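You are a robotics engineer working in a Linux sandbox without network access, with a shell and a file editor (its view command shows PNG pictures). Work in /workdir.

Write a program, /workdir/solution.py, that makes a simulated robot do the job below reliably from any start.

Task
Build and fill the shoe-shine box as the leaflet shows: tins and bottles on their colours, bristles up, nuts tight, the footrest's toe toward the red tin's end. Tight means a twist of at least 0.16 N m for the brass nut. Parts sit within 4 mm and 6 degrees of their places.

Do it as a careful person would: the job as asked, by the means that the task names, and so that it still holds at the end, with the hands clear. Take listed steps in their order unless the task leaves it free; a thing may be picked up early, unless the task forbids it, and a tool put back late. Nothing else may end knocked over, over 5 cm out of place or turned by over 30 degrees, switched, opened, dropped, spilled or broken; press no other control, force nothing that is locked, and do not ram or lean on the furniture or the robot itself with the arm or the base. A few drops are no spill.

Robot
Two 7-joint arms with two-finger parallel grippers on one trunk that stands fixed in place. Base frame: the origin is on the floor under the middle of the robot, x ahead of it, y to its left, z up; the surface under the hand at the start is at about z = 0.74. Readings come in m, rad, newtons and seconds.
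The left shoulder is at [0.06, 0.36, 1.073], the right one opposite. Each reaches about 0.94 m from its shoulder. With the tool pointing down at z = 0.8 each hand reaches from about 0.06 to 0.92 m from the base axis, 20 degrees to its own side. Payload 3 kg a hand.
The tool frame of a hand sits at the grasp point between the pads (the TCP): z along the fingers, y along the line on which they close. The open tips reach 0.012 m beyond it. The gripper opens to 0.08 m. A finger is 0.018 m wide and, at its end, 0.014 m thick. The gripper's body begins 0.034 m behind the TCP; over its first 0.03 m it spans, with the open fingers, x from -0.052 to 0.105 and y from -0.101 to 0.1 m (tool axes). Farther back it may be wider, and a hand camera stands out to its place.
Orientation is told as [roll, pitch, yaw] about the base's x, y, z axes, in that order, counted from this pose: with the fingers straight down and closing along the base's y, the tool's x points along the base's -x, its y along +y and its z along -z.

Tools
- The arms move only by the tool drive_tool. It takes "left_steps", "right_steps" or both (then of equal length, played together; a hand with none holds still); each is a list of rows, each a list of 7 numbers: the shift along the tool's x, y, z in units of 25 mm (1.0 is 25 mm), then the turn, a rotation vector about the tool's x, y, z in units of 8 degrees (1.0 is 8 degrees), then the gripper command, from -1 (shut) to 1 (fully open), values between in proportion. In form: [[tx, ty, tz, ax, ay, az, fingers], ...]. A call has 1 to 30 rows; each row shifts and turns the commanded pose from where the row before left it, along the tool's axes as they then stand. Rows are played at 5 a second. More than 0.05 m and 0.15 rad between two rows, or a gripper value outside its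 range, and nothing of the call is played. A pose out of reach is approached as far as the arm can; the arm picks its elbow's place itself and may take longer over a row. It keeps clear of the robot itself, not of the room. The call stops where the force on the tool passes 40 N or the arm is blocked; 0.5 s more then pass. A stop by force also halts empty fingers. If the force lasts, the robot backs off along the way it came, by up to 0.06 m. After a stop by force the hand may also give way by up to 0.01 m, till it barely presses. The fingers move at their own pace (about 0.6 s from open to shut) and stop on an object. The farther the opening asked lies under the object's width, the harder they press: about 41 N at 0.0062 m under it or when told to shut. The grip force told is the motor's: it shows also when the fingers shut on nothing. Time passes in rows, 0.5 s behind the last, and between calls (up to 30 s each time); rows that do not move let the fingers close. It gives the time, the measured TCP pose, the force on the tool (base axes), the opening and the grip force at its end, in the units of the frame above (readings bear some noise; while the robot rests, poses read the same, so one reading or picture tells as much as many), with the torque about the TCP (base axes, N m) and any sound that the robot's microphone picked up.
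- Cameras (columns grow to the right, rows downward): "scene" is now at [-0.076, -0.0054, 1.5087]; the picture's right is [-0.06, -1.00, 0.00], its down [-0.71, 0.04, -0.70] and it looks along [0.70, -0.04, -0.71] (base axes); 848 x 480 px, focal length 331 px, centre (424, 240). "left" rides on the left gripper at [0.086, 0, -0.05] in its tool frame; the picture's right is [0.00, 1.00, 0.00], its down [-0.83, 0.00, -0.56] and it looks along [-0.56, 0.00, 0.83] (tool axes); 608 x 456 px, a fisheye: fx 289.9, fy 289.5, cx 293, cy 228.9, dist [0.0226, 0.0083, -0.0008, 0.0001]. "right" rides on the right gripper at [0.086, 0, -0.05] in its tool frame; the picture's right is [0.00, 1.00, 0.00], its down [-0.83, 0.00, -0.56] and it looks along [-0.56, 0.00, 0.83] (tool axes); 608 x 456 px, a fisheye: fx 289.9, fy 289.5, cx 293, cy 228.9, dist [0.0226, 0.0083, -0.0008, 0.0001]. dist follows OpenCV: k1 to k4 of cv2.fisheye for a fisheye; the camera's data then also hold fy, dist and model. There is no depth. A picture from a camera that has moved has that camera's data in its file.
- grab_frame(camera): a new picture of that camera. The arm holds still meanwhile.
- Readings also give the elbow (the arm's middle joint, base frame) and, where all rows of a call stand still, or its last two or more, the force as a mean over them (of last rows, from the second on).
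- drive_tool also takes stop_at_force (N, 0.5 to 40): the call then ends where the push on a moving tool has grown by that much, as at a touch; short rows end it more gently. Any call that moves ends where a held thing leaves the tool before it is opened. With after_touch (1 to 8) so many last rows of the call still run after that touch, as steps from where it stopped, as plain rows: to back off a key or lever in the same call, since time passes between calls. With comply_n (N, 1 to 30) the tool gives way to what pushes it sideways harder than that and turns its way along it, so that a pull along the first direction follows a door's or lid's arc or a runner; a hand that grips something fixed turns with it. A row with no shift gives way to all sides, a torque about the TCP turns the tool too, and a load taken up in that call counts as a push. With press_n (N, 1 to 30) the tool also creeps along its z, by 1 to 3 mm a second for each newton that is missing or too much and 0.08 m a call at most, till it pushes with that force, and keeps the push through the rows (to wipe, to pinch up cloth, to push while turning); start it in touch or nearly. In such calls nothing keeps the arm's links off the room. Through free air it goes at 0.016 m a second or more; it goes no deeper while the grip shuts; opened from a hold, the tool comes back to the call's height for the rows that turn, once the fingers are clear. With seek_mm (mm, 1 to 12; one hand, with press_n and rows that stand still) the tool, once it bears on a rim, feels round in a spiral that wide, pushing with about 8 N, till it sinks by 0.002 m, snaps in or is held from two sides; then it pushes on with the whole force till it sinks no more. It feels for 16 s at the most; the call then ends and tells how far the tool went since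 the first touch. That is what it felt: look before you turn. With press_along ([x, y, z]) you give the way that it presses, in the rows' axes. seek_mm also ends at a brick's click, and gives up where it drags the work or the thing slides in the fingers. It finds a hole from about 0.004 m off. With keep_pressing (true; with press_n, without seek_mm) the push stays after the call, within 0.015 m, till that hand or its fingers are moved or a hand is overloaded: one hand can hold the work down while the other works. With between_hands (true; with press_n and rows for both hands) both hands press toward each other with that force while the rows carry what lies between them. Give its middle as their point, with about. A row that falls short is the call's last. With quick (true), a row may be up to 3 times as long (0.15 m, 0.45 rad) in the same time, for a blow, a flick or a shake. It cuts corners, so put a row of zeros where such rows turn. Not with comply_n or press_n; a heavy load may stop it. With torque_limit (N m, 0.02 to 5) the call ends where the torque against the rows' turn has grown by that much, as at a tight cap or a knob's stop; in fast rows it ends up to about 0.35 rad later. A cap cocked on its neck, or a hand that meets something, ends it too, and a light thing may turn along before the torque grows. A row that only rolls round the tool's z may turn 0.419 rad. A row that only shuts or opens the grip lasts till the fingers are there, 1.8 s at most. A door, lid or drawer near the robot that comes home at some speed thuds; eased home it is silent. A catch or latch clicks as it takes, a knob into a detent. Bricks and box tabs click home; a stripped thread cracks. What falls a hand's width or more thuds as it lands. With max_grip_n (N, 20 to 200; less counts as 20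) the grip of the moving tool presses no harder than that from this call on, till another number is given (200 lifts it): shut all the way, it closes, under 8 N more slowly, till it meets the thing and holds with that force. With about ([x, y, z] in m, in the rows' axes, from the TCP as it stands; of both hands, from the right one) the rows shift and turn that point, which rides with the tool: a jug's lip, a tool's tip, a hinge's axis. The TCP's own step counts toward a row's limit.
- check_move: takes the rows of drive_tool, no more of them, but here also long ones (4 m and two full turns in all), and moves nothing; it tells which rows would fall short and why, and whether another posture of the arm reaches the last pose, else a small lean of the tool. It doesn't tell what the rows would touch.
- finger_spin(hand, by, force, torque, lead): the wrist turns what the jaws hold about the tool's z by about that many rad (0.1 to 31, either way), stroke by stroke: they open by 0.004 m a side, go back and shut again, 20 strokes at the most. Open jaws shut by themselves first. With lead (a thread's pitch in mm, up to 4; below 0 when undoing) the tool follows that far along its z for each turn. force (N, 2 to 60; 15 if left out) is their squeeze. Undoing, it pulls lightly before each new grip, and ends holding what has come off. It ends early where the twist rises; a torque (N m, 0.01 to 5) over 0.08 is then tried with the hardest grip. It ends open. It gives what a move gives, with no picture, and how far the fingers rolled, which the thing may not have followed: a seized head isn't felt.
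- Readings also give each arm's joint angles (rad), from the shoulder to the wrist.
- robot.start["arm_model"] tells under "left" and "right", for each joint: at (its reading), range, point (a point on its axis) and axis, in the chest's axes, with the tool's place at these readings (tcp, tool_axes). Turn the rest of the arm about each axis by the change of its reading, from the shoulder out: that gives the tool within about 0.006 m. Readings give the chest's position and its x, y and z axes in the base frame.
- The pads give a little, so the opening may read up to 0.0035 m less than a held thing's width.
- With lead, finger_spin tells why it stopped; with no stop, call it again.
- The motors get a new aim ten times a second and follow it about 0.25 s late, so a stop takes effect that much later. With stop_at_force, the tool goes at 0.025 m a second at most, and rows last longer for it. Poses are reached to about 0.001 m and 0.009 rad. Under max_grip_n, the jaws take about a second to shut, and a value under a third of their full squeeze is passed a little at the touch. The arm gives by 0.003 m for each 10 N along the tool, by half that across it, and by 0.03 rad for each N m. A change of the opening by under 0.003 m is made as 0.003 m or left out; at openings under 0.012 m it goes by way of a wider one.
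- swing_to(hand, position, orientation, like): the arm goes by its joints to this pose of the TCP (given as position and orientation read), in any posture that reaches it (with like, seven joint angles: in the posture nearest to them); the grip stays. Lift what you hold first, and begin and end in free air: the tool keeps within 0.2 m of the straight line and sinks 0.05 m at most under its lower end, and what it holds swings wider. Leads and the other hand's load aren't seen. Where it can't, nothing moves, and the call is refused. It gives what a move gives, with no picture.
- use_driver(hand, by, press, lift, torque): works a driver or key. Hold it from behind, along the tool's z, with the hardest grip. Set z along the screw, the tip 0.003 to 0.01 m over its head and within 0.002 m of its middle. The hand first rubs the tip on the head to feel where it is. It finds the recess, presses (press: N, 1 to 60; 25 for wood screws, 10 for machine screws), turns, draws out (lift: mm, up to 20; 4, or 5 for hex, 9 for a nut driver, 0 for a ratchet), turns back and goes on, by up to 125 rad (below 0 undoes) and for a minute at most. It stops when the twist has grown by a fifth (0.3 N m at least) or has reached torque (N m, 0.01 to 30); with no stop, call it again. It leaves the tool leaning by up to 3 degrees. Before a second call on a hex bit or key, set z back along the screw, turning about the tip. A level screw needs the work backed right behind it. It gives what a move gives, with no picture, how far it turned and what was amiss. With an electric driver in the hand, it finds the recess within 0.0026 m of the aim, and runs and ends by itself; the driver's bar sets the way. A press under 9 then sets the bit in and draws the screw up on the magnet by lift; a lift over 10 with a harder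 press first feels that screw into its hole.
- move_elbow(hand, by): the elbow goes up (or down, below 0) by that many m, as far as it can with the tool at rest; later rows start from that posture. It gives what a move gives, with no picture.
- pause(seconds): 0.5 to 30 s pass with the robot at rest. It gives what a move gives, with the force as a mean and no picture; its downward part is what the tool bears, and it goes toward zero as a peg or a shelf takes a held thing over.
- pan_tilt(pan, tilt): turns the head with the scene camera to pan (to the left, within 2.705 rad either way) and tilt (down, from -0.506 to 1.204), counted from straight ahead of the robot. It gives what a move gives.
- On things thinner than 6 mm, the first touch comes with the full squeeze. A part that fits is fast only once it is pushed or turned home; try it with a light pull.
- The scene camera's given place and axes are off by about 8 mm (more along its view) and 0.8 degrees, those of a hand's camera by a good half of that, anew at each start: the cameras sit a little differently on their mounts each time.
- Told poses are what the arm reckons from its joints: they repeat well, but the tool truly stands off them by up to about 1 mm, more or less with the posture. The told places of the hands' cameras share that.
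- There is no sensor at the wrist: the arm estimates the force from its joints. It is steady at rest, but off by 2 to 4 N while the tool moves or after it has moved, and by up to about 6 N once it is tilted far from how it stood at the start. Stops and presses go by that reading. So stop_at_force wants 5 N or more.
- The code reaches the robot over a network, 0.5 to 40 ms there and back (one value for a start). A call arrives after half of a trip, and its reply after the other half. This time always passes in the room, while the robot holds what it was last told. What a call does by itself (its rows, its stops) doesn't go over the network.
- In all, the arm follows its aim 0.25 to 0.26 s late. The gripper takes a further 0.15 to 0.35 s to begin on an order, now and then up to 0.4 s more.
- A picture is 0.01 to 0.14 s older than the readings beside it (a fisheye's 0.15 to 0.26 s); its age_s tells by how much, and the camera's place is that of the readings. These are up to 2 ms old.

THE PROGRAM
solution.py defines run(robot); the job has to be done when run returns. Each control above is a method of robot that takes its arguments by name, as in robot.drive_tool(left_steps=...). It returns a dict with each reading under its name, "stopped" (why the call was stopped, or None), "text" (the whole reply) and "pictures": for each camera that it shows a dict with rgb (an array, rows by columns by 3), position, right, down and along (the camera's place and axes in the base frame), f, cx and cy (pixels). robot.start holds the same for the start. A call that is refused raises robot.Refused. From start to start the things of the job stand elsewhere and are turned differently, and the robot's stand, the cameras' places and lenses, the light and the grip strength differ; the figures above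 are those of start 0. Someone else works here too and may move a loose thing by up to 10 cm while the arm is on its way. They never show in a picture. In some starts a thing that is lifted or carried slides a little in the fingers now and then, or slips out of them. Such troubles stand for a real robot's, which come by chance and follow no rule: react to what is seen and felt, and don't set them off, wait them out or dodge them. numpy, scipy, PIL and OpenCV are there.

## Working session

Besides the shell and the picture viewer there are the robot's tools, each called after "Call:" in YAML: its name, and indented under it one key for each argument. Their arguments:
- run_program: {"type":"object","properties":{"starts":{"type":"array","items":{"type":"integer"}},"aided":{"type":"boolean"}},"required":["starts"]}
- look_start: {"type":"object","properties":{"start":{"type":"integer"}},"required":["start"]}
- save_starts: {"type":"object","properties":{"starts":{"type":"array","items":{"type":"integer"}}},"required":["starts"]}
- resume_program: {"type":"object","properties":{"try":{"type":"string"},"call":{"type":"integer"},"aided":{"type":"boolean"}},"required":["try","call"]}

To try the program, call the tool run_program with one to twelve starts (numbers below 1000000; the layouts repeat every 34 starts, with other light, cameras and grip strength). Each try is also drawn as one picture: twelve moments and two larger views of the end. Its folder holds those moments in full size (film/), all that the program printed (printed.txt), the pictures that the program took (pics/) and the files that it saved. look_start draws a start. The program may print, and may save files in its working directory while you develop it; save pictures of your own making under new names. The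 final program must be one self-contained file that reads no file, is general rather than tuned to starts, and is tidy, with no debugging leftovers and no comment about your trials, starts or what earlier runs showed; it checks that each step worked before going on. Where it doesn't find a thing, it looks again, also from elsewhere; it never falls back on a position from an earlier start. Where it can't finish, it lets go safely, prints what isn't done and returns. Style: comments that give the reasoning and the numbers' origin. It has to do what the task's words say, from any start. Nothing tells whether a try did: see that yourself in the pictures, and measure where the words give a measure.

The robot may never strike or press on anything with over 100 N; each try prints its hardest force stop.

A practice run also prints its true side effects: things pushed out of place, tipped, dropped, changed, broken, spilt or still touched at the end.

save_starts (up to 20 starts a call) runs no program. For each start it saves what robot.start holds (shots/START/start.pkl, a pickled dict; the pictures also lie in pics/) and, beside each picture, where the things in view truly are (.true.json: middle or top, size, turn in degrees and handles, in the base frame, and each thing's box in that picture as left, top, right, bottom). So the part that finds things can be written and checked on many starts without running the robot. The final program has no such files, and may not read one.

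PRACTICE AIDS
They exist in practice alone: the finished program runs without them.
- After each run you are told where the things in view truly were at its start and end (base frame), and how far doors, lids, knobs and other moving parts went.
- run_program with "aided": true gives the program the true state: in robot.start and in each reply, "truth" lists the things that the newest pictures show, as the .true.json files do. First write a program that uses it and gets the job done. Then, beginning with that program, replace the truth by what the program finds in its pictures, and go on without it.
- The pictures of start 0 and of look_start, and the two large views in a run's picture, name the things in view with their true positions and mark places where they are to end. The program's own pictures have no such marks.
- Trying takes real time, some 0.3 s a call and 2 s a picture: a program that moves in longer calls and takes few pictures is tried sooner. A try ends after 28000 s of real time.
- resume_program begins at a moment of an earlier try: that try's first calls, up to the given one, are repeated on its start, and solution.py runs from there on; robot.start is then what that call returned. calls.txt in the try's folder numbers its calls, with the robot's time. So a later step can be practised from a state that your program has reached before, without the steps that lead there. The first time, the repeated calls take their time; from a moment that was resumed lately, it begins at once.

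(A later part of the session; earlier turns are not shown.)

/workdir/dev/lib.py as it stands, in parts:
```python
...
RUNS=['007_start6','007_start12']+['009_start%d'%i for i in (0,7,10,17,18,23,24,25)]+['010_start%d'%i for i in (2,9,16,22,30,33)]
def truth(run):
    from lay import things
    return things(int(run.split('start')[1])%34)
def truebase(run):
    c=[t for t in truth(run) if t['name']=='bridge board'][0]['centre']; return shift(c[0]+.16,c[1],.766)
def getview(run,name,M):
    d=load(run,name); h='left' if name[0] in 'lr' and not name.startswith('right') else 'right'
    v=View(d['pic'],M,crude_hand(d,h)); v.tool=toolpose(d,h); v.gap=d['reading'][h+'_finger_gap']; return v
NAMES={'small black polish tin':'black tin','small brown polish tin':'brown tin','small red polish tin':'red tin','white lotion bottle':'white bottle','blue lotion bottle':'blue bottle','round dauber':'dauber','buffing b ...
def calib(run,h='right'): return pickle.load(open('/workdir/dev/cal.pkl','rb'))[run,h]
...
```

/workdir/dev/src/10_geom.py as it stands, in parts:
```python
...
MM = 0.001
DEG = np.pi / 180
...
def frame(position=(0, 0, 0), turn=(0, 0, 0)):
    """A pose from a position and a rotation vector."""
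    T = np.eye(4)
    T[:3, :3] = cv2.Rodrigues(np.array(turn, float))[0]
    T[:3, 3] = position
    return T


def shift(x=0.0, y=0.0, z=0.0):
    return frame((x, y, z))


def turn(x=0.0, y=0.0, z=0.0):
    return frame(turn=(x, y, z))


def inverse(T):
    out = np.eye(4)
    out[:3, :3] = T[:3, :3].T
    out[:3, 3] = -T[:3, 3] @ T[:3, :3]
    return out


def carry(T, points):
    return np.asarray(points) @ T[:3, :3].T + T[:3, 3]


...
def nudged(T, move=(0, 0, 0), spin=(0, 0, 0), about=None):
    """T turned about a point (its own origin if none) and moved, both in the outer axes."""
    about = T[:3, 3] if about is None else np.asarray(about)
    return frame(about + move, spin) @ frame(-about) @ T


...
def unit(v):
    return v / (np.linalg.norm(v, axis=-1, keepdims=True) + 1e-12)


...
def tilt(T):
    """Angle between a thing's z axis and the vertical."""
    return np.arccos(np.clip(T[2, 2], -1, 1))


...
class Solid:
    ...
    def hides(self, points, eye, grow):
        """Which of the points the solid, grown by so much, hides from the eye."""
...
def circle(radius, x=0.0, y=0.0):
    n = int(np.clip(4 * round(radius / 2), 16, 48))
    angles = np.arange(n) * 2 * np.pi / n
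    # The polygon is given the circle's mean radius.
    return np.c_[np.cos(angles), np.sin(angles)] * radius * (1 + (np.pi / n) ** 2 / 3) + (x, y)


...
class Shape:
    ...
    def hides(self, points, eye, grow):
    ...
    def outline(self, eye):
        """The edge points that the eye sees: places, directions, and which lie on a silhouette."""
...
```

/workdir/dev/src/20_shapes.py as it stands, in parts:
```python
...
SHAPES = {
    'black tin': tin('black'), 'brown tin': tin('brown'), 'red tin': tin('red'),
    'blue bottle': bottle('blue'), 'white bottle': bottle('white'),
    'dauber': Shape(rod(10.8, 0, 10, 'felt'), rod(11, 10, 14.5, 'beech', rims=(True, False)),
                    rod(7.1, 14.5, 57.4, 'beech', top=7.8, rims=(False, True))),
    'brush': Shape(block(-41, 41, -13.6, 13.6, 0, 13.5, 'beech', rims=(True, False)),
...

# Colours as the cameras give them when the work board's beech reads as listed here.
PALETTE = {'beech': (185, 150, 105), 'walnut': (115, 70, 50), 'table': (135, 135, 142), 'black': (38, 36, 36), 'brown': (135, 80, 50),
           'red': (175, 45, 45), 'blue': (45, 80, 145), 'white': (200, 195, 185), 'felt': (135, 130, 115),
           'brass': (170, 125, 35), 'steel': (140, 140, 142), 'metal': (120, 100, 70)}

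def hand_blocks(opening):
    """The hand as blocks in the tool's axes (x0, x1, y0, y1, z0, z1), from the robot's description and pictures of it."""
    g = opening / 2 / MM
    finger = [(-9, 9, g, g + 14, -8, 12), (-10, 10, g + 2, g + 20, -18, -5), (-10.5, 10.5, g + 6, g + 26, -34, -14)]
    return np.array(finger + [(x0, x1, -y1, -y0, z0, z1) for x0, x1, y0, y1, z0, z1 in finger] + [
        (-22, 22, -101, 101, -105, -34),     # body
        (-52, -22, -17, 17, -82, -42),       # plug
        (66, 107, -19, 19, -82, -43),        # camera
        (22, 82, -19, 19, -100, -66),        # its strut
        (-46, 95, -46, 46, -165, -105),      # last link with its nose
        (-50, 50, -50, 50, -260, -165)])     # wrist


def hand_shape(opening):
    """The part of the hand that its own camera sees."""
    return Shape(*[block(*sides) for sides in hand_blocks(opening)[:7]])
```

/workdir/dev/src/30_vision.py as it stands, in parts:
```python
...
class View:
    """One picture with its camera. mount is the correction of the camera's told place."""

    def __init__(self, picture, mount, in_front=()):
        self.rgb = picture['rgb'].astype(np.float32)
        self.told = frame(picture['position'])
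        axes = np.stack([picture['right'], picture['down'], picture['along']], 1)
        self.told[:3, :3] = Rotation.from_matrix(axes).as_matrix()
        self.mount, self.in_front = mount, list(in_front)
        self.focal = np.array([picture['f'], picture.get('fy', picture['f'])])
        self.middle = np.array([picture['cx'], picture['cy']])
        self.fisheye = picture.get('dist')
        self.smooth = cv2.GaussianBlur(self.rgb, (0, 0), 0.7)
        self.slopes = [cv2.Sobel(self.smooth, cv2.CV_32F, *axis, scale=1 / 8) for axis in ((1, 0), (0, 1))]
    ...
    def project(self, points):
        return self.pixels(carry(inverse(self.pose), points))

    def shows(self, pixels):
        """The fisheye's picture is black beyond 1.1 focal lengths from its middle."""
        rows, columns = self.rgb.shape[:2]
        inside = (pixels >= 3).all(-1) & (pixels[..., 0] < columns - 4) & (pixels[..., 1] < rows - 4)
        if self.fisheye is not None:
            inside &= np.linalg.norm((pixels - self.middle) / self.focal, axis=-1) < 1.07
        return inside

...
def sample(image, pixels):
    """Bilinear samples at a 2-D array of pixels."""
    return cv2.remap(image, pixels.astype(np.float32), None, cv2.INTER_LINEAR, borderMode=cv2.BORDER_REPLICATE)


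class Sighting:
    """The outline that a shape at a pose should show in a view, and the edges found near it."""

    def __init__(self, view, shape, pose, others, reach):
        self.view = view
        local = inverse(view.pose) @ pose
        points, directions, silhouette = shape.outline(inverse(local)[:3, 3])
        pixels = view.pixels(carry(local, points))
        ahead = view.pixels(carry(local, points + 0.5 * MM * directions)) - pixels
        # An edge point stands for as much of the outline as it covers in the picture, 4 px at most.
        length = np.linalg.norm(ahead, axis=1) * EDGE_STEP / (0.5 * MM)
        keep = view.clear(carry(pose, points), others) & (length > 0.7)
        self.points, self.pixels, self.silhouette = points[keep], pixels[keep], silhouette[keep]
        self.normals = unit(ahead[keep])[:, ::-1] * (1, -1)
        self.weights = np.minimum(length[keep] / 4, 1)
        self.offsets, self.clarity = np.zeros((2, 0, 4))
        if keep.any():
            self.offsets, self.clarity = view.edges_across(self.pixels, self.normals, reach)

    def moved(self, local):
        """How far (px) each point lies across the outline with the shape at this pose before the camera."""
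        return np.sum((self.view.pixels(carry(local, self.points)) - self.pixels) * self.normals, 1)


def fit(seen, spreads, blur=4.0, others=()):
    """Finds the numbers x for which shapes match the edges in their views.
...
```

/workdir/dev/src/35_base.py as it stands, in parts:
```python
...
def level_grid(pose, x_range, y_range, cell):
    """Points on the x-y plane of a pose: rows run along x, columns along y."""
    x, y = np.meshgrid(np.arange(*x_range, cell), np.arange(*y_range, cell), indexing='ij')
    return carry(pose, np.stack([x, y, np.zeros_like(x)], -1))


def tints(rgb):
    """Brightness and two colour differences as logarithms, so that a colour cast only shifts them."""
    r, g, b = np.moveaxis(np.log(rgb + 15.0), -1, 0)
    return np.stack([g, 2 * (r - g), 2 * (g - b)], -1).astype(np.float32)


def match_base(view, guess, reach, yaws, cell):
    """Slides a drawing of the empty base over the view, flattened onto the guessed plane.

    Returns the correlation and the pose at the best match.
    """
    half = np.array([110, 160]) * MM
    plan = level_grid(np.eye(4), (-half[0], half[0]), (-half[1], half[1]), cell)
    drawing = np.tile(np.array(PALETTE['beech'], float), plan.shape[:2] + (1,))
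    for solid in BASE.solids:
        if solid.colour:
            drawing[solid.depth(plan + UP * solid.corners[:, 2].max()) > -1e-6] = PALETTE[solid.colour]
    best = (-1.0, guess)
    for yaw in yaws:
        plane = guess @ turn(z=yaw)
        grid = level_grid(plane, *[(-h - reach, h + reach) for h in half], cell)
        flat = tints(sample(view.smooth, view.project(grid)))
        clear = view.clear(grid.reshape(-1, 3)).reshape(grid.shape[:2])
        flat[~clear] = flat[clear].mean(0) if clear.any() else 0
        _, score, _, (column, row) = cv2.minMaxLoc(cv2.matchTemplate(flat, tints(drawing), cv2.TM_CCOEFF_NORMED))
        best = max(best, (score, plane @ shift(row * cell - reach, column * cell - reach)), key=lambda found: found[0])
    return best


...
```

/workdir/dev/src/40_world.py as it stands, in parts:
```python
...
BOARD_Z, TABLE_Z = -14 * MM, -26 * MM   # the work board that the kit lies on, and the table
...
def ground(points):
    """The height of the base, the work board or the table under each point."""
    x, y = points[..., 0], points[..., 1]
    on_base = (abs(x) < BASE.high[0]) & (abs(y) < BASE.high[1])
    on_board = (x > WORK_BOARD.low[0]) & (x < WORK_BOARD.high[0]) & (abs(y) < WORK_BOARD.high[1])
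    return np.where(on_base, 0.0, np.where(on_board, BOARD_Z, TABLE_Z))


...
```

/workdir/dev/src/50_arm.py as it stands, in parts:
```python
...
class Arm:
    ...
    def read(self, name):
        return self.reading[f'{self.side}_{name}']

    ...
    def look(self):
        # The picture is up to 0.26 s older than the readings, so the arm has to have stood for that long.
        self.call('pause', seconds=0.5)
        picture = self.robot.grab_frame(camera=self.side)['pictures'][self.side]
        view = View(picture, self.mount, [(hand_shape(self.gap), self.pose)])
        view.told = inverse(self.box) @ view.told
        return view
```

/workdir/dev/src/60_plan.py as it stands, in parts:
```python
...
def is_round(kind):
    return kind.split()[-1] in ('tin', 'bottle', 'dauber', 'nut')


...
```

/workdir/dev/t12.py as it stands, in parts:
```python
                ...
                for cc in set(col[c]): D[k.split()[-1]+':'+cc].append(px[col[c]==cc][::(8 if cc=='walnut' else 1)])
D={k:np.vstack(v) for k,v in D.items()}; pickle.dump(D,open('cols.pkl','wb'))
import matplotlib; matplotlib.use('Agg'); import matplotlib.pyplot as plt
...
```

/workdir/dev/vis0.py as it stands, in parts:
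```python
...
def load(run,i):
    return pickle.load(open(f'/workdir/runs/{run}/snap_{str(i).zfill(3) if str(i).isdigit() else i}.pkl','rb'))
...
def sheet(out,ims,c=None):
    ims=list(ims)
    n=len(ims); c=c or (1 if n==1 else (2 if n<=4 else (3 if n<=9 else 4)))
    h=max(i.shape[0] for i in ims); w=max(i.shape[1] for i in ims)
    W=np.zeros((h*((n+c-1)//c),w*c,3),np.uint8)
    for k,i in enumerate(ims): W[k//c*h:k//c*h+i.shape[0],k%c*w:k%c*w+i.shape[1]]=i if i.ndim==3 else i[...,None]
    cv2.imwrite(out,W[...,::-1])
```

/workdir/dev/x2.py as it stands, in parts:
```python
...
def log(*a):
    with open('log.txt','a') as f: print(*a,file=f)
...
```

View /tmp/a.png

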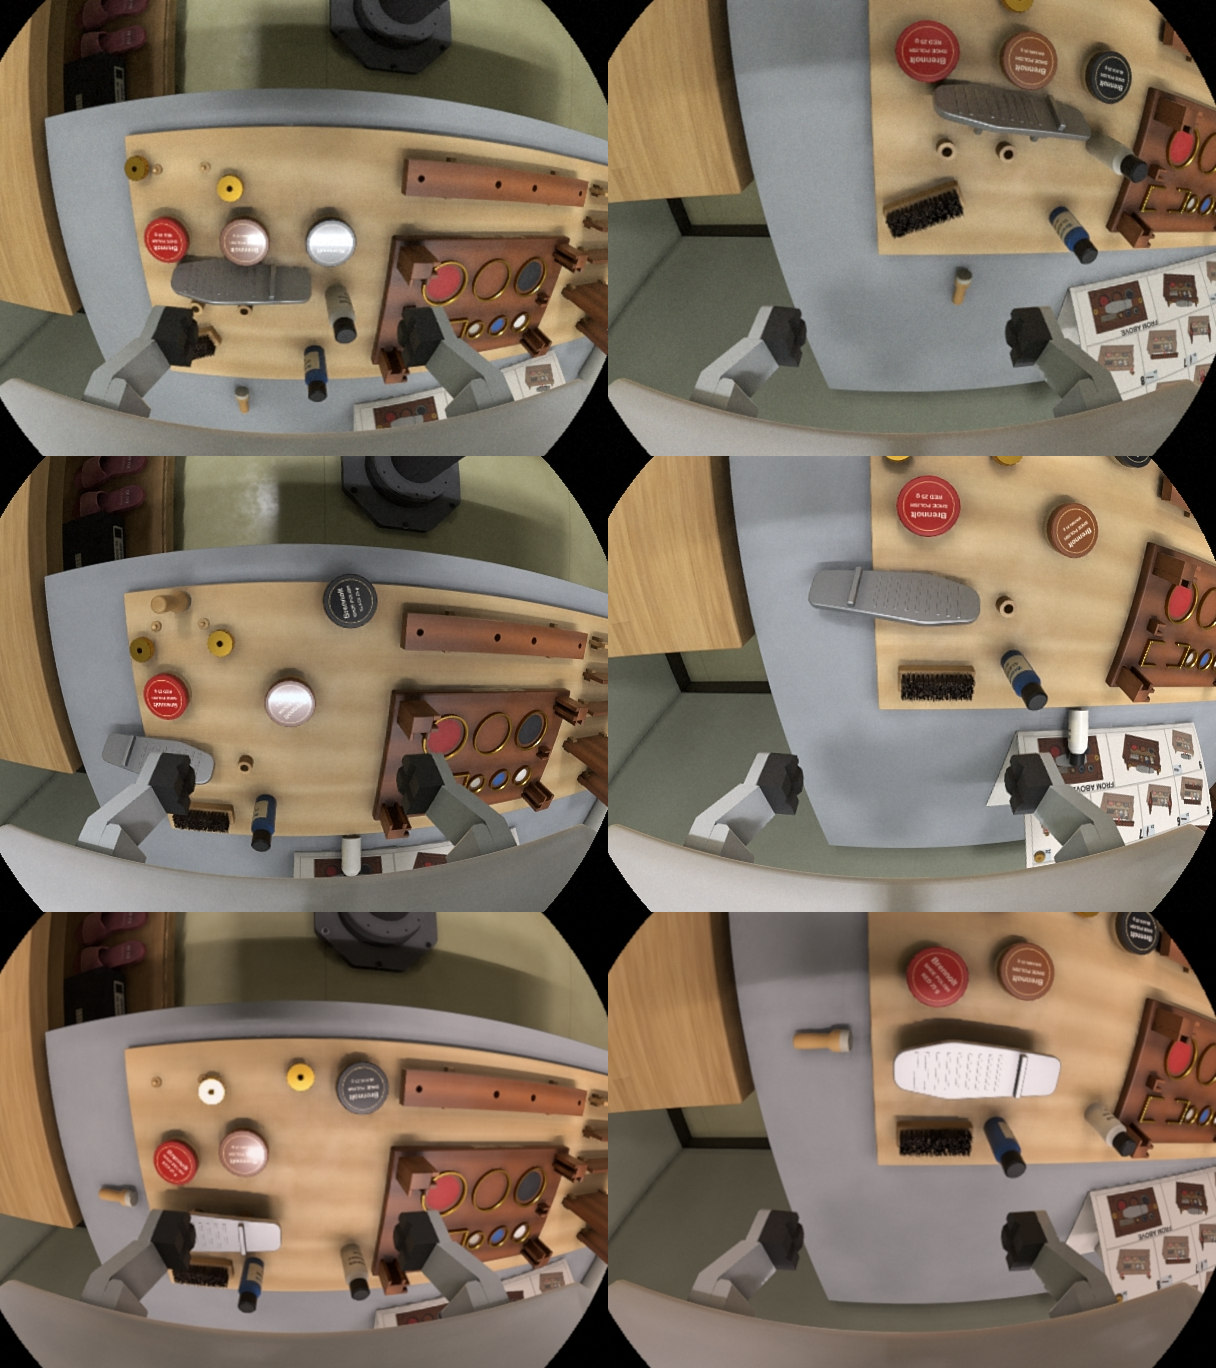

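```bash
cd /workdir/dev; cat > t13.py <<'E'
from lib import *
D=pickle.load(open('cols.pkl','rb')); ims=[]
for k in sorted(D):
    d=D[k][np.random.permutation(len(D[k]))[:3000]]; t=tints(d); im=np.full((170,340,3),(200,255,230),np.uint8)
    for (g,a,b),c in zip(t,np.clip(d,0,255)):
        cv2.circle(im,(int((a+.8)/3.6*170),int(170-(b+1.5)/4.5*170)),1,c.tolist(),-1)
        cv2.circle(im,(170+int((a+b+2)/5.8*170),int(170-(g-2.7)/3.5*170)),1,c.tolist(),-1)
    cv2.putText(im,k,(3,12),0,.45,(0,0,0),1); cv2.rectangle(im,(0,0),(169,169),(0,0,0)); cv2.rectangle(im,(170,0),(339,169),(0,0,0)); ims.append(im)
    print(k,len(D[k]),np.median(D[k],0).round(),np.percentile(t,[10,50,90],axis=0).T.round(2).tolist())
sheet('/tmp/a.png',ims,4)
E
python3 t13.py | sed 's/0000[0-9]*//g; s/9999[0-9]*//g'
```

```text
base:black 8624 [80. 73. 69.] [[4.23, 4.47, 4.7], [0.07, 0.12, 0.45], [0.0, 0.05, 0.55]]
base:blue 2065 [ 86. 103. 134.] [[4.48, 4.77, 4.93], [-0.56, -0.23, 0.3], [-0.75, -0.56, 0.18]]
base:brown 8543 [149.  96.  70.] [[4.56, 4.71, 4.89], [0.62, 0.75, 0.91], [0.34, 0.46, 0.84]]
base:felt 1476 [174. 154. 126.] [[4.73, 5.13, 5.3], [0.13, 0.24, 0.41], [0.17, 0.3, 0.62]]
base:red 8353 [174.  75.  68.] [[4.35, 4.51, 4.7], [1.01, 1.43, 1.84], [0.06, 0.1, 0.53]]
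base:walnut 25538 [131.  88.  65.] [[4.28, 4.63, 4.94], [0.4, 0.66, 0.88], [0.18, 0.47, 0.99]]
base:white 2074 [214. 199. 182.] [[4.64, 5.37, 5.51], [0.08, 0.14, 0.39], [0.09, 0.16, 0.47]]
board 12452 [186. 150. 105.] [[4.67, 5.11, 5.27], [0.34, 0.39, 0.44], [0.55, 0.62, 0.7]]
board:steel 826 [131. 124. 117.] [[4.53, 4.94, 5.24], [0.04, 0.09, 0.29], [0.05, 0.12, 0.25]]
board:walnut 9829 [77. 46. 24.] [[3.79, 4.13, 4.56], [0.62, 0.84, 0.96], [0.58, 0.89, 1.05]]
bottle:black 3210 [42. 36. 29.] [[3.58, 3.93, 4.5], [0.06, 0.2, 0.35], [0.08, 0.25, 0.52]]
bottle:blue 8054 [51. 59. 68.] [[3.98, 4.31, 4.83], [-0.47, -0.06, 0.29], [-0.62, -0.2, 0.48]]
bottle:white 4519 [122. 105.  81.] [[4.45, 4.79, 5.11], [0.15, 0.27, 0.35], [0.24, 0.44, 0.59]]
bridge:walnut 5727 [147.  95.  66.] [[4.49, 4.7, 4.86], [0.62, 0.77, 0.89], [0.38, 0.58, 0.76]]
brush:beech 3010 [82. 61. 36.] [[3.98, 4.32, 4.68], [0.42, 0.52, 0.61], [0.61, 0.81, 1.0]]
brush:black 6149 [28. 21. 15.] [[3.17, 3.57, 4.34], [0.23, 0.37, 0.5], [0.18, 0.36, 0.63]]
dauber:beech 2670 [115.  83.  47.] [[4.33, 4.58, 5.02], [0.45, 0.57, 0.65], [0.7, 0.93, 1.08]]
dauber:felt 471 [80. 62. 40.] [[4.12, 4.34, 4.66], [0.31, 0.43, 0.55], [0.5, 0.68, 0.9]]
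divider:beech 3034 [198. 154.  98.] [[4.83, 5.13, 5.21], [0.43, 0.48, 0.51], [0.66, 0.79, 0.88]]
footrest:steel 14135 [180. 173. 166.] [[4.89, 5.24, 5.48], [0.02, 0.05, 0.15], [0.02, 0.06, 0.19]]
nut:brass 3435 [138. 100.  33.] [[4.44, 4.74, 5.38], [0.33, 0.53, 0.79], [1.11, 1.8, 2.18]]
table 10094 [156. 153. 148.] [[4.97, 5.12, 5.21], [0.02, 0.03, 0.05], [0.03, 0.05, 0.08]]
tin:black 8823 [65. 59. 50.] [[3.89, 4.29, 4.95], [0.07, 0.14, 0.37], [0.08, 0.2, 0.57]]
tin:brown 7970 [139.  86.  54.] [[4.12, 4.62, 5.27], [0.28, 0.71, 0.96], [0.15, 0.63, 1.0]]
tin:metal 4271 [97. 73. 46.] [[4.12, 4.47, 4.69], [0.38, 0.44, 0.7], [0.65, 0.72, 0.8]]
tin:red 6130 [170.  63.  51.] [[3.97, 4.36, 5.19], [0.56, 1.52, 2.13], [0.08, 0.27, 0.52]]
```

View /tmp/a.png

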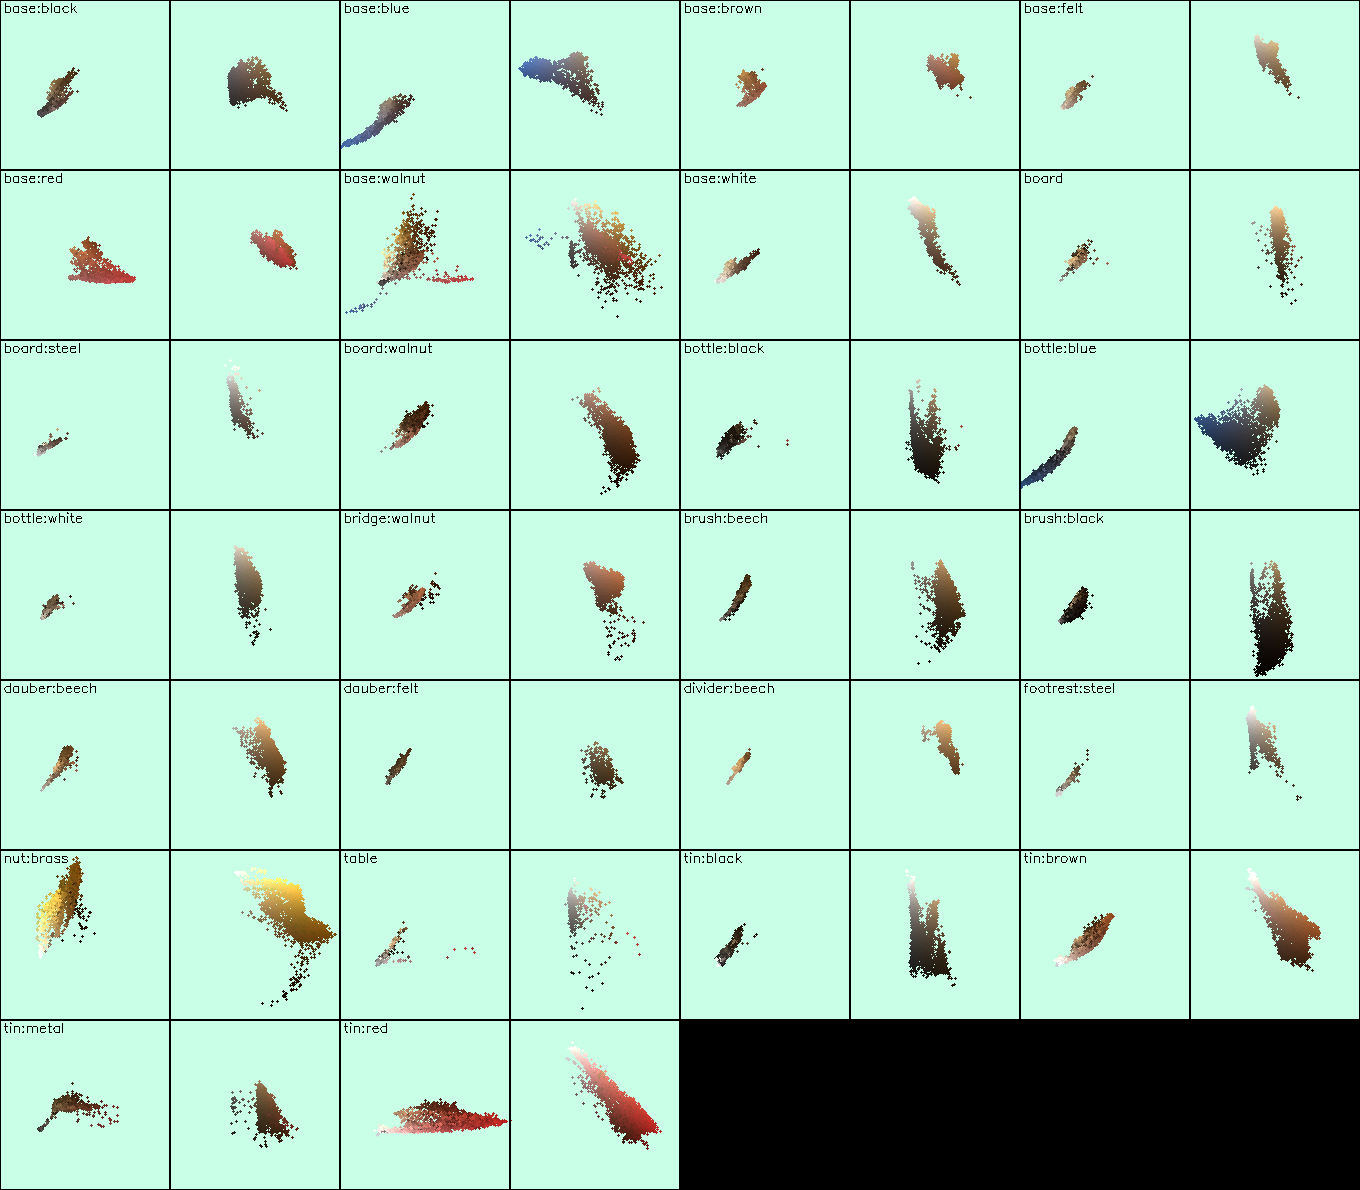

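```bash
cd /workdir/dev; cat > t14.py <<'E'
from lib import *
from scipy.cluster.vq import kmeans2
D=pickle.load(open('cols.pkl','rb'))
G={'black':['tin:black','bottle:black','bottle:black','bottle:black'],'bristle':['brush:black'],'brown':['tin:brown'],'red':['tin:red'],'blue':['bottle:blue'],'white':['bottle:white'],'felt':['dauber:felt'],
'beech':['dauber:beech','brush:beech','divider:beech'],'walnut':['board:walnut','bridge:walnut'],'brass':['nut:brass'],'steel':['footrest:steel'],'metal':['tin:metal'],'board':['board'],'table':['table']}
s=np.array([.25,.09,.12])
for k,v in G.items():
    d=np.vstack([D[q] for q in v]); t=tints(d)/s
    c,l=kmeans2(t.astype(float),5,minit='++',seed=1,iter=40)
    o=np.argsort(c[:,0]); print(k,[(tuple(np.median(d[l==i],0).round().astype(int).tolist()),round(float((l==i).mean()),2)) for i in o],np.std(t-c[l],0).round(2))
E
python3 t14.py
```

```text
black [((32, 26, 20), 0.24), ((41, 31, 19), 0.12), ((56, 52, 47), 0.41), ((94, 79, 61), 0.09), ((112, 107, 100), 0.14)] [0.83 0.61 0.67]
bristle [((22, 15, 9), 0.28), ((25, 19, 15), 0.41), ((37, 26, 15), 0.15), ((85, 66, 46), 0.11), ((87, 82, 76), 0.06)] [0.99 0.62 0.65]
brown [((102, 66, 43), 0.28), ((129, 73, 38), 0.31), ((149, 107, 80), 0.19), ((180, 145, 123), 0.13), ((240, 220, 212), 0.1)] [0.88 0.88 0.85]
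red [((169, 44, 36), 0.14), ((153, 52, 43), 0.32), ((145, 65, 53), 0.24), ((196, 120, 107), 0.19), ((244, 207, 202), 0.11)] [0.9  1.7  1.24]
blue [((43, 47, 55), 0.27), ((57, 52, 50), 0.16), ((43, 53, 72), 0.22), ((45, 67, 102), 0.1), ((119, 101, 77), 0.26)] [0.88 0.82 0.82]
white [((75, 65, 52), 0.08), ((94, 78, 55), 0.21), ((121, 102, 76), 0.31), ((139, 122, 99), 0.25), ((164, 151, 131), 0.16)] [0.6  0.4  0.44]
felt [((75, 52, 28), 0.16), ((77, 58, 35), 0.3), ((75, 60, 40), 0.27), ((92, 80, 59), 0.13), ((116, 91, 60), 0.14)] [0.56 0.47 0.54]
beech [((67, 50, 29), 0.11), ((90, 62, 31), 0.24), ((118, 86, 51), 0.22), ((115, 93, 67), 0.06), ((198, 154, 98), 0.37)] [0.66 0.48 0.71]
walnut [((75, 42, 20), 0.35), ((71, 45, 25), 0.2), ((138, 92, 69), 0.19), ((148, 92, 61), 0.2), ((155, 120, 101), 0.06)] [0.77 0.72 0.68]
brass [((112, 73, 23), 0.13), ((120, 77, 16), 0.19), ((150, 110, 35), 0.42), ((184, 145, 69), 0.18), ((216, 207, 120), 0.09)] [1.08 0.98 1.41]
steel [((94, 76, 52), 0.02), ((87, 83, 79), 0.03), ((143, 128, 106), 0.08), ((147, 143, 137), 0.37), ((210, 207, 203), 0.5)] [0.44 0.34 0.37]
metal [((93, 45, 30), 0.04), ((78, 60, 37), 0.26), ((90, 60, 36), 0.18), ((74, 69, 62), 0.01), ((108, 84, 54), 0.51)] [0.54 0.76 0.55]
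board [((72, 55, 33), 0.03), ((126, 99, 68), 0.16), ((146, 119, 87), 0.1), ((188, 151, 104), 0.35), ((204, 168, 121), 0.36)] [0.45 0.42 0.47]
table [((29, 22, 15), 0.01), ((176, 61, 49), 0.0), ((114, 111, 105), 0.08), ((172, 138, 106), 0.02), ((157, 155, 150), 0.89)] [0.41 0.38 0.38]
```

```bash
cd /workdir/dev; python3 - <<'E'
import re
s=open('src/20_shapes.py').read()
a=s.index("# Colours as the cameras give"); b=s.index("def hand_blocks")
s=s[:a]+'''# Each material from shade over plain light to glare, as a camera gives it once its colours are
# scaled so that the work board reads BOARD_COLOUR. Shade is warm, as its light comes off the board.
BOARD_COLOUR = np.array([185, 150, 105])
COLOURS = {
    'black': [(30, 24, 18), (41, 31, 19), (56, 52, 47), (80, 73, 69), (112, 107, 100)],
    'brown': [(102, 66, 43), (129, 73, 38), (149, 96, 68), (180, 140, 118), (235, 212, 200)],
    'red': [(150, 35, 28), (150, 55, 44), (174, 68, 62), (196, 120, 107), (240, 190, 185)],
    'blue': [(43, 47, 55), (43, 53, 72), (50, 72, 112), (80, 103, 145), (119, 101, 77)],
    'white': [(94, 78, 55), (125, 108, 84), (164, 151, 131), (210, 200, 185)],
    'felt': [(75, 58, 36), (92, 80, 59), (130, 118, 98), (174, 154, 126)],
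    'beech': [(70, 50, 28), (95, 66, 34), (130, 94, 54), (198, 154, 98)],
    'walnut': [(50, 30, 17), (75, 43, 22), (110, 66, 42), (143, 92, 65), (160, 122, 102)],
    'brass': [(116, 75, 19), (150, 110, 35), (200, 160, 45), (184, 145, 69), (235, 220, 120)],
    'steel': [(87, 83, 79), (135, 124, 108), (147, 143, 137), (215, 212, 208)],
    'metal': [(78, 60, 37), (108, 84, 54), (90, 86, 80), (170, 165, 158)],
    'board': [(126, 99, 68), (160, 130, 92), (188, 151, 104), (204, 168, 121)],
    'table': [(114, 111, 105), (157, 155, 150), (175, 173, 168)],
}


'''+s[b:]
open('src/20_shapes.py','w').write(s)
s=open('src/35_base.py').read()
a=s.index("def tints"); b=s.index("def match_base")
tin=s[a:b]; s=s[:a]+s[b:]
s=s.replace("np.array(PALETTE['beech'], float)","BOARD_COLOUR.astype(float)").replace("PALETTE[solid.colour]","COLOURS[solid.colour][-3]")
open('src/35_base.py','w').write(s)
s=open('src/30_vision.py').read()
s=s.replace("class Sighting:",tin+"class Sighting:")
s=s.replace('''    """One picture with its camera. mount is the correction of the camera's told place."""

    def __init__(self, picture, mount, in_front=()):
        self.rgb = picture['rgb'].astype(np.float32)
''','''    """One picture with its camera. mount is the correction of the camera's told place, gain that of its colours."""

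    def __init__(self, picture, mount, in_front=(), gain=1.0):
        self.rgb, self.gain = picture['rgb'].astype(np.float32), gain
''')
s=s.replace('''    def shows(self, pixels):''','''    def rays(self, pixels):
        """The directions in which these pixels of a fisheye look."""
        angles = np.linspace(0, 1.5, 100)
        bent = self.pixels(np.c_[np.sin(angles), 0 * angles, np.cos(angles)])[:, 0]
        flat = (pixels - self.middle) / self.focal
        angle = np.interp(np.linalg.norm(flat, axis=-1), (bent - self.middle[0]) / self.focal[0], angles)[..., None]
        return np.concatenate([unit(flat) * np.sin(angle), np.cos(angle)], -1) @ self.pose[:3, :3].T

    def shows(self, pixels):''')
open('src/30_vision.py','w').write(s)
E
cat > src/45_find.py <<'E'
# ---------------------------------------------------------------------------
# Searching pictures for things whose place is not known
# ---------------------------------------------------------------------------

CELL, TILE = 4 * MM, 24   # the search grid, and the cells along a side of the tiles that it is done in
SLANTS = 8                # edges are told apart by their direction in steps of 22.5 degrees
MATERIALS = [name for name in COLOURS if name not in ('board', 'table')]


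def colour_evidence(rgb):
    """For each material, from -1 to 1: how much better it explains these colours than the background does."""
    seen = tints(rgb)

    def density(name, spread):
        misses = (seen[..., None, :] - tints(np.array(COLOURS[name]))) / np.float32(spread)
        return np.exp(-0.5 * np.sum(misses * misses, -1)).mean(-1) / np.prod(spread)

    # The spreads are those measured on the parts, and on the evenly coloured board and table.
    parts = {name: density(name, (0.28, 0.11, 0.15)) for name in MATERIALS}
    background = (0.45 * density('board', (0.18, 0.045, 0.07)) + 0.25 * density('table', (0.15, 0.04, 0.05))
                  + 0.3 * np.mean(list(parts.values()), 0))
    return np.stack([np.tanh(0.5 * np.log((parts[name] + 0.5) / (background + 2))) for name in MATERIALS])


def evidence_of(view):
    """Maps at half the picture's size: one for edges of each slant, then one for each material. 0 where the hand hides."""
    du, dv = view.slopes
    brightness = np.linalg.norm(view.smooth, axis=2)
    maps = []
    for angle in np.arange(SLANTS) * np.pi / SLANTS:
        c, s = np.float32(np.cos(angle)), np.float32(np.sin(angle))
        along, across = np.linalg.norm(du * c + dv * s, axis=2), np.linalg.norm(dv * c - du * s, axis=2)
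        contrast = np.maximum(across - 1.5 * along - 1.5, 0) / (brightness + 40)
        # Edges are widened to half a grid cell either way, and count less amid print or bristles.
        clarity = cv2.dilate(contrast / (contrast + 0.04), np.ones((3, 3)))[::2, ::2]
        maps.append(2 * (clarity - 0.7 * cv2.GaussianBlur(clarity, (0, 0), 6) - 0.12))
    maps = np.concatenate([maps, 0.6 * colour_evidence(view.smooth[::2, ::2] * view.gain)]).astype(np.float32)
    pixels = 4.0 * np.moveaxis(np.mgrid[:maps.shape[1] // 2, :maps.shape[2] // 2][::-1], 0, -1)
    clear = view.clear(view.pose[:3, 3] + 0.3 * view.rays(pixels).reshape(-1, 3)).reshape(pixels.shape[:2])
    return maps * cv2.erode(np.kron(clear, np.ones((2, 2), np.float32)), np.ones((3, 3)), borderValue=0)


def even_directions(count):
    z, angle = 1 - (2 * np.arange(count) + 1) / count, np.arange(count) * np.pi * (3 - np.sqrt(5))
    return np.c_[np.sqrt(1 - z * z)[:, None] * np.c_[np.cos(angle), np.sin(angle)], z]


SIGHTS = even_directions(160)


@functools.cache
def marks_of(shape, sight):
    """What a shape shows from one of the SIGHTS: 48 points on edges and 24 on faces, each with its direction and its map."""
    eye = shape.centre + 0.3 * SIGHTS[sight]

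    def some(weights, count):
        return np.searchsorted(np.cumsum(weights), (np.arange(count) + 0.5) / count * np.sum(weights))

    points, directions, silhouette = shape.outline(eye)
    edges = some(np.linalg.norm(np.cross(directions, SIGHTS[sight]), axis=1) * (1 + silhouette), 48)
    spots, colours = shape.faces(eye)
    faces = some(np.ones(len(spots)), 24)
    return np.vstack([np.c_[points[edges] - shape.centre, directions[edges], np.full(48, -1)],
                      np.c_[spots[faces] - shape.centre, np.zeros((24, 3)), [SLANTS + MATERIALS.index(c) for c in colours[faces]]]])


def sweep(views, shape, stances, region, levels, count):
    """Tries a shape in each stance on each cell of a region (x0, x1, y0, y1). Returns the best few poses.

    A stance is a pose with the shape's centre over the origin and its lowest point at height 0.
    levels(points) gives the heights on which it may stand there.
    """
    steps = (np.arange(TILE) - (TILE - 1) / 2) * CELL
    cells = np.array([(x, y, 0) for x in steps for y in steps])
    # Nine knots of a tile are projected exactly, its cells by a parabola through them.
    knots = np.array([(x, y, 0) for x in (-1, 0, 1) for y in (-1, 0, 1)]) * steps[-1]
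    t = steps / steps[-1]
    blend = np.kron(*[np.array([t * (t - 1) / 2, 1 - t * t, t * (t + 1) / 2], np.float32)] * 2)
    turns, centres = stances[:, :3, :3], stances[:, :3, :3] @ shape.centre + stances[:, :3, 3]
    x0, x1, y0, y1 = region
    found = []
    for x, y in itertools.product(*[np.arange(low, high, TILE * CELL) - steps[0] for low, high in ((x0, x1), (y0, y1))]):
        for level in levels(1.3 * knots + (x, y, 0)):
            middle = np.array([x, y, level])
            scores, seen = np.zeros((len(stances), len(cells)), np.float32), np.zeros(len(cells))
            for view in views:
                rows = view.evidence.shape[1]
                shown = sample(view.evidence[0], view.project(cells + middle + centres[0])[None] / 2)[0] != 0
                if shown.mean() < 0.05:
                    continue
                sights = np.argmax((view.pose[:3, 3] - middle - centres[0]) @ turns @ SIGHTS.T, 1)
                marks = np.array([marks_of(shape, sight) for sight in sights])
                points = marks[..., :3] @ turns.transpose(0, 2, 1) + (centres + middle)[:, None]
                pixels = view.project(points[:, :, None] + knots) / 2
                ahead = view.project(points + MM * marks[..., 3:6] @ turns.transpose(0, 2, 1)) / 2 - pixels[:, :, 4]
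                slant = np.round(np.arctan2(ahead[..., 1], ahead[..., 0]) * SLANTS / np.pi) % SLANTS
                top = rows * np.where(marks[..., 6] < 0, slant, marks[..., 6]).astype(np.float32).reshape(-1, 1)
                u, v = (pixels[..., axis].astype(np.float32).reshape(-1, 9) @ blend for axis in (0, 1))
                values = cv2.remap(np.vstack(view.evidence), u, np.clip(v, 0, rows - 1, out=v) + top, cv2.INTER_NEAREST)
                scores += values.reshape(len(stances), -1, len(cells)).mean(1)
                seen += shown
            best = scores.max(0) / (seen + 1) * ((cells[:, 0] + x < x1) & (cells[:, 1] + y < y1))
            peaks = np.flatnonzero((best == maximum_filter(best.reshape(TILE, TILE), 5).ravel()) & (best > 0))
            found += [(best[k], frame(cells[k] + middle) @ stances[scores[:, k].argmax()]) for k in peaks]
    chosen = []
    for _, pose in sorted(found, key=lambda peak: -peak[0]):
        if len(chosen) < count and all(np.linalg.norm(carry(pose - other, shape.centre)) > 10 * MM for other in chosen):
            chosen.append(pose)
    return chosen


def stances_of(shape, lean, yaws):
    poses = np.array([turn(z=yaw) @ lean @ frame(-shape.centre) for yaw in yaws])
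    return shift(z=-carry(poses[0], shape.corners)[:, 2].min()) @ poses


def likeness(views, shape, pose, others):
    """How well a shape at a pose explains the views: the mean evidence of its edges and colours."""
    total = weight = 0.0
    for view in views:
        sighting = Sighting(view, shape, pose, others, 3)
        spots, colours = shape.faces(carry(inverse(pose), view.pose[:3, 3]))
        spots = carry(pose, spots)
        clear = view.clear(spots, others)
        if sighting.weights.sum() < 6 or not clear.any():
            continue
        edges = np.average((sighting.clarity * np.exp(-0.5 * sighting.offsets ** 2)).max(1), weights=sighting.weights)
        evidence = colour_evidence(sample(view.smooth, view.project(spots[clear])[None])[0] * view.gain)
        colour = evidence[[MATERIALS.index(c) for c in colours[clear]], np.arange(clear.sum())].mean()
        total, weight = total + clear.mean() * np.array([edges, colour]), weight + clear.mean()
    return total / (weight + 0.1) + np.zeros(2), weight
E
cat > src/00_head.py <<'E'
import functools
import itertools

import cv2
import numpy as np
from scipy.ndimage import maximum_filter
from scipy.optimize import least_squares
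from scipy.spatial.transform import Rotation
E
cat > t15.py <<'E'
from lib import *
def boxview(run,n,h):
    B,M=calib(run,h); v=getview(run,n,M); v.told=inverse(B)@v.told; v.in_front=[(hand_shape(v.gap),inverse(B)@v.tool)]; return v
def views_of(run,names=('s0','s1','s2','s3')):
    V=[boxview(run,n,'right') for n in names]; C=[boxview(run,'right_c%d'%i,'right') for i in range(4)]
    g=level_grid(shift(z=BOARD_Z),(-.195,.125),(-.43,-.16),.008).reshape(-1,3)
    gain=BOARD_COLOUR/np.median(np.vstack([sample(v.smooth,v.project(g[v.clear(g)])[None])[0] for v in C if v.clear(g).any()]),0)
    for v in V: v.gain=gain; v.evidence=evidence_of(v)
    return V
def tc(t,run): return carry(inverse(truebase(run)),t['centre'])
LE={'tin':[(0,0),(24,0)],'bottle':[(0,0),(90,0),(30,0)],'dauber':[(0,0),(90,0)],'nut':[(0,0),(24,0)],'brush':[(0,0),(20,0)],'footrest':[(0,0),(52,0),(-52,0)]}
if __name__=='__main__':
  for run in RUNS[int(sys.argv[1])::2]:
    t0=time.time(); V=views_of(run); print(run,'%.1f'%(time.time()-t0)); out=[]
    for kind in ['red tin','brown tin','black tin','blue bottle','white bottle','dauber','nut','brush','footrest']:
        S=SHAPES[kind]; cands=[]; t0=time.time()
        for a,b in LE[kind.split()[-1]]:
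            r=S.radius*(abs(np.sin(a*DEG)) if is_round(kind) else 1); n=max(1,int(2*np.pi*r/.007))
            st=stances_of(S,turn(x=a*DEG),np.arange(n)*2*np.pi/n)
            for i,P in enumerate(sweep(V,S,st,(-.245,.2,-.57,-.1),lambda p:np.unique(np.minimum(ground(p),BOARD_Z)),4)):
                c=carry(P,S.centre); x,e,sup=fit([(v,S,lambda x:nudged(P,x[:3],x[3:],c)) for v in V],[3*MM]*3+[.1,.1,.07])
                P=nudged(P,x[:3],x[3:],c); q,w=likeness(V,S,P,()); cs=carry(P,S.corners)
                d=min(np.linalg.norm(tc(t,run)-carry(P,S.centre)) for t in truth(run) if NAMES[t['name']]==kind)
                cands.append((q[0]+.4*q[1],q,w,a,i,d,tilt(P)/DEG,(cs[:,2]-ground(cs)).min(),P))
        cands.sort(key=lambda c:-c[0]); tt=[t['tilt'] for t in truth(run) if NAMES[t['name']]==kind]
        f=lambda c:'%.2f(%.2f,%.2f) m%d#%d d%.0f t%.0f z%.0f'%(c[0],*c[1],c[3],c[4],c[5]*1000,c[6],c[7]*1000)
        good=[c for c in cands if c[5]<.008]; bad=[c for c in cands if c[5]>=.008]
        print('  %-12s'%kind,tt,'%.0fs'%(time.time()-t0),f(good[0]) if good else 'NONE','|',f(bad[0]) if bad else '', '<<<' if not good or bad and bad[0][0]>good[0][0]-.1 else '',flush=True)
        out.append((kind,cands))
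    pickle.dump(out,open(f'/tmp/c_{run}.pkl','wb'))
E
export OMP_NUM_THREADS=1 OPENBLAS_NUM_THREADS=1; (timeout 500 python3 t15.py 0 > /tmp/o0.txt 2>&1 &  timeout 500 python3 t15.py 1 > /tmp/o1.txt 2>&1; wait); head -30 /tmp/o0.txt; grep -h "start\|<<<" /tmp/o0.txt /tmp/o1.txt
```

```text
007_start6 1.1
  red tin      [0] 0s 0.65(0.50,0.38) m0#0 d1 t1 z-1 | 0.34(0.49,-0.39) m0#1 d112 t3 z-1 
  brown tin    [0] 1s 0.74(0.49,0.62) m0#0 d0 t3 z-1 | 0.35(0.21,0.34) m0#3 d198 t4 z-2 
  black tin    [0] 1s 0.75(0.57,0.45) m0#0 d1 t2 z-1 | 0.48(0.38,0.25) m24#0 d8 t23 z-1 
  blue bottle  [0] 2s 0.83(0.57,0.66) m0#0 d2 t1 z-1 | 0.53(0.39,0.35) m0#1 d276 t1 z0 
  white bottle [0] 2s 0.67(0.39,0.71) m0#1 d1 t1 z0 | 0.56(0.28,0.71) m30#1 d167 t29 z1 
  dauber       [0] 1s 0.58(0.40,0.45) m0#0 d0 t1 z-0 | 0.27(0.23,0.10) m90#2 d157 t89 z-12 
  nut          [0, 0] 0s 0.86(0.64,0.56) m0#0 d0 t2 z-1 | 0.58(0.43,0.37) m0#2 d10 t5 z-10 
  brush        [0] 2s 0.64(0.46,0.45) m0#0 d0 t2 z-1 | 0.34(0.34,-0.01) m0#3 d120 t4 z14 
  footrest     [58] 5s 0.47(0.49,-0.06) m-52#1 d1 t57 z0 | 0.31(0.30,0.05) m52#0 d181 t56 z10 
009_start0 1.1
  red tin      [0] 1s 0.69(0.54,0.38) m0#0 d2 t1 z-2 | 0.32(0.57,-0.62) m0#2 d204 t2 z-2 
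  brown tin    [0] 1s 0.69(0.43,0.64) m0#0 d1 t1 z-1 | 0.43(0.54,-0.27) m0#2 d140 t1 z-2 
  black tin    [0] 0s 0.73(0.57,0.40) m0#0 d2 t2 z-2 | 0.39(0.21,0.43) m24#2 d242 t27 z-12 
  blue bottle  [0] 2s 0.71(0.52,0.48) m0#0 d2 t1 z-1 | 0.55(0.43,0.30) m0#1 d125 t1 z-1 
  white bottle [0] 2s 0.69(0.43,0.63) m0#0 d2 t1 z-1 | 0.63(0.35,0.70) m30#1 d219 t31 z-0 <<<
  dauber       [94] 1s NONE | 0.33(0.29,0.10) m90#0 d9 t89 z-3 <<<
  nut          [0, 0] 0s 0.87(0.66,0.54) m0#0 d2 t2 z-2 |  
  brush        [0] 2s 0.57(0.42,0.38) m0#0 d2 t2 z-3 | 0.43(0.31,0.30) m20#0 d12 t24 z-13 
  footrest     [0] 5s 0.64(0.60,0.08) m0#0 d3 t2 z0 | 0.41(0.39,0.05) m52#0 d14 t33 z-6 
009_start10 1.2
  red tin      [0] 1s 0.55(0.47,0.19) m0#0 d1 t3 z-2 | 0.42(0.62,-0.51) m0#1 d190 t2 z-1 
  brown tin    [0] 1s 0.76(0.51,0.63) m0#0 d1 t2 z-1 | 0.43(0.62,-0.48) m0#1 d253 t2 z-1 
  black tin    [0] 1s 0.86(0.62,0.60) m0#0 d1 t2 z-1 | 0.57(0.40,0.44) m0#1 d14 t4 z-11 
  blue bottle  [0] 2s 0.82(0.59,0.57) m0#1 d2 t0 z-2 | 0.36(0.55,-0.49) m90#0 d281 t91 z1 
  white bottle [90] 2s 0.84(0.55,0.71) m90#0 d2 t91 z1 | 0.59(0.39,0.50) m90#2 d26 t91 z-9 
  dauber       [0] 1s 0.54(0.39,0.36) m0#0 d1 t0 z-0 | 0.22(0.24,-0.04) m0#3 d240 t2 z-13 
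  nut          [0, 0] 0s 0.88(0.66,0.55) m0#1 d1 t2 z2 | 0.65(0.41,0.58) m24#2 d10 t17 z-9 
  brush        [0] 2s 0.72(0.46,0.64) m0#0 d1 t2 z-2 | 0.23(0.33,-0.25) m20#3 d279 t32 z-6 
  footrest     [0] 5s 0.46(0.56,-0.25) m0#0 d1 t0 z2 | 0.35(0.29,0.15) m-52#3 d300 t57 z1 
007_start6 1.1
009_start0 1.1
  white bottle [0] 2s 0.69(0.43,0.63) m0#0 d2 t1 z-1 | 0.63(0.35,0.70) m30#1 d219 t31 z-0 <<<
  dauber       [94] 1s NONE | 0.33(0.29,0.10) m90#0 d9 t89 z-3 <<<
009_start10 1.2
009_start18 1.2
  brush        [0] 2s 0.57(0.38,0.47) m0#0 d2 t4 z-3 | 0.54(0.35,0.46) m20#0 d8 t32 z-6 <<<
  footrest     [0] 5s 0.44(0.44,-0.00) m0#0 d3 t0 z1 | 0.43(0.24,0.46) m0#2 d230 t4 z-2 <<<
009_start24 1.2
  black tin    [23] 0s 0.78(0.52,0.65) m24#0 d3 t24 z-2 | 0.72(0.47,0.62) m0#0 d10 t4 z-13 <<<
  white bottle [0] 2s 0.63(0.41,0.55) m0#0 d3 t1 z-2 | 0.57(0.31,0.67) m30#0 d272 t28 z-0 <<<
010_start2 1.2
  white bottle [0] 1s 0.68(0.45,0.57) m0#1 d2 t1 z-2 | 0.58(0.55,0.09) m0#0 d90 t1 z-2 <<<
010_start16 1.2
  white bottle [53] 2s 0.61(0.38,0.59) m90#1 d3 t86 z6 | 0.56(0.34,0.57) m90#0 d10 t83 z9 <<<
  dauber       [0] 1s 0.57(0.34,0.58) m0#1 d2 t1 z-1 | 0.49(0.29,0.52) m0#0 d12 t6 z-13 <<<
010_start30 1.3
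  dauber       [94] 1s NONE | 0.25(0.31,-0.16) m90#0 d9 t86 z-2 <<<
007_start12 1.1
  white bottle [46] 2s 0.65(0.41,0.60) m30#0 d3 t38 z-0 | 0.55(0.33,0.57) m30#1 d19 t29 z8 <<<
  dauber       [0] 1s 0.58(0.38,0.52) m0#0 d2 t2 z1 | 0.50(0.36,0.36) m0#1 d9 t1 z-9 <<<
  footrest     [0] 5s 0.24(0.42,-0.44) m0#0 d2 t2 z-1 | 0.41(0.27,0.35) m52#0 d351 t54 z11 <<<
009_start7 1.2
009_start17 1.1
  white bottle [0] 2s 0.63(0.45,0.45) m0#1 d1 t1 z-0 | 0.57(0.35,0.54) m30#0 d140 t31 z2 <<<
  dauber       [0] 1s 0.44(0.37,0.18) m0#0 d1 t1 z-0 | 0.36(0.29,0.18) m0#1 d15 t1 z-9 <<<
009_start23 1.1
009_start25 1.1
010_start9 1.1
  white bottle [90] 2s 0.72(0.49,0.57) m90#0 d2 t90 z-0 | 0.64(0.43,0.52) m90#1 d11 t92 z7 <<<
  footrest     [0] 5s 0.44(0.56,-0.30) m0#0 d2 t1 z1 | 0.40(0.35,0.12) m52#0 d283 t54 z9 <<<
010_start22 1.1
  brush        [19] 2s 0.54(0.35,0.49) m20#0 d5 t16 z-4 | 0.45(0.29,0.41) m0#0 d11 t18 z-11 <<<
010_start33 1.1
  dauber       [0] 1s 0.62(0.41,0.52) m0#0 d3 t1 z1 | 0.52(0.37,0.37) m0#1 d11 t1 z-10 <<<
```

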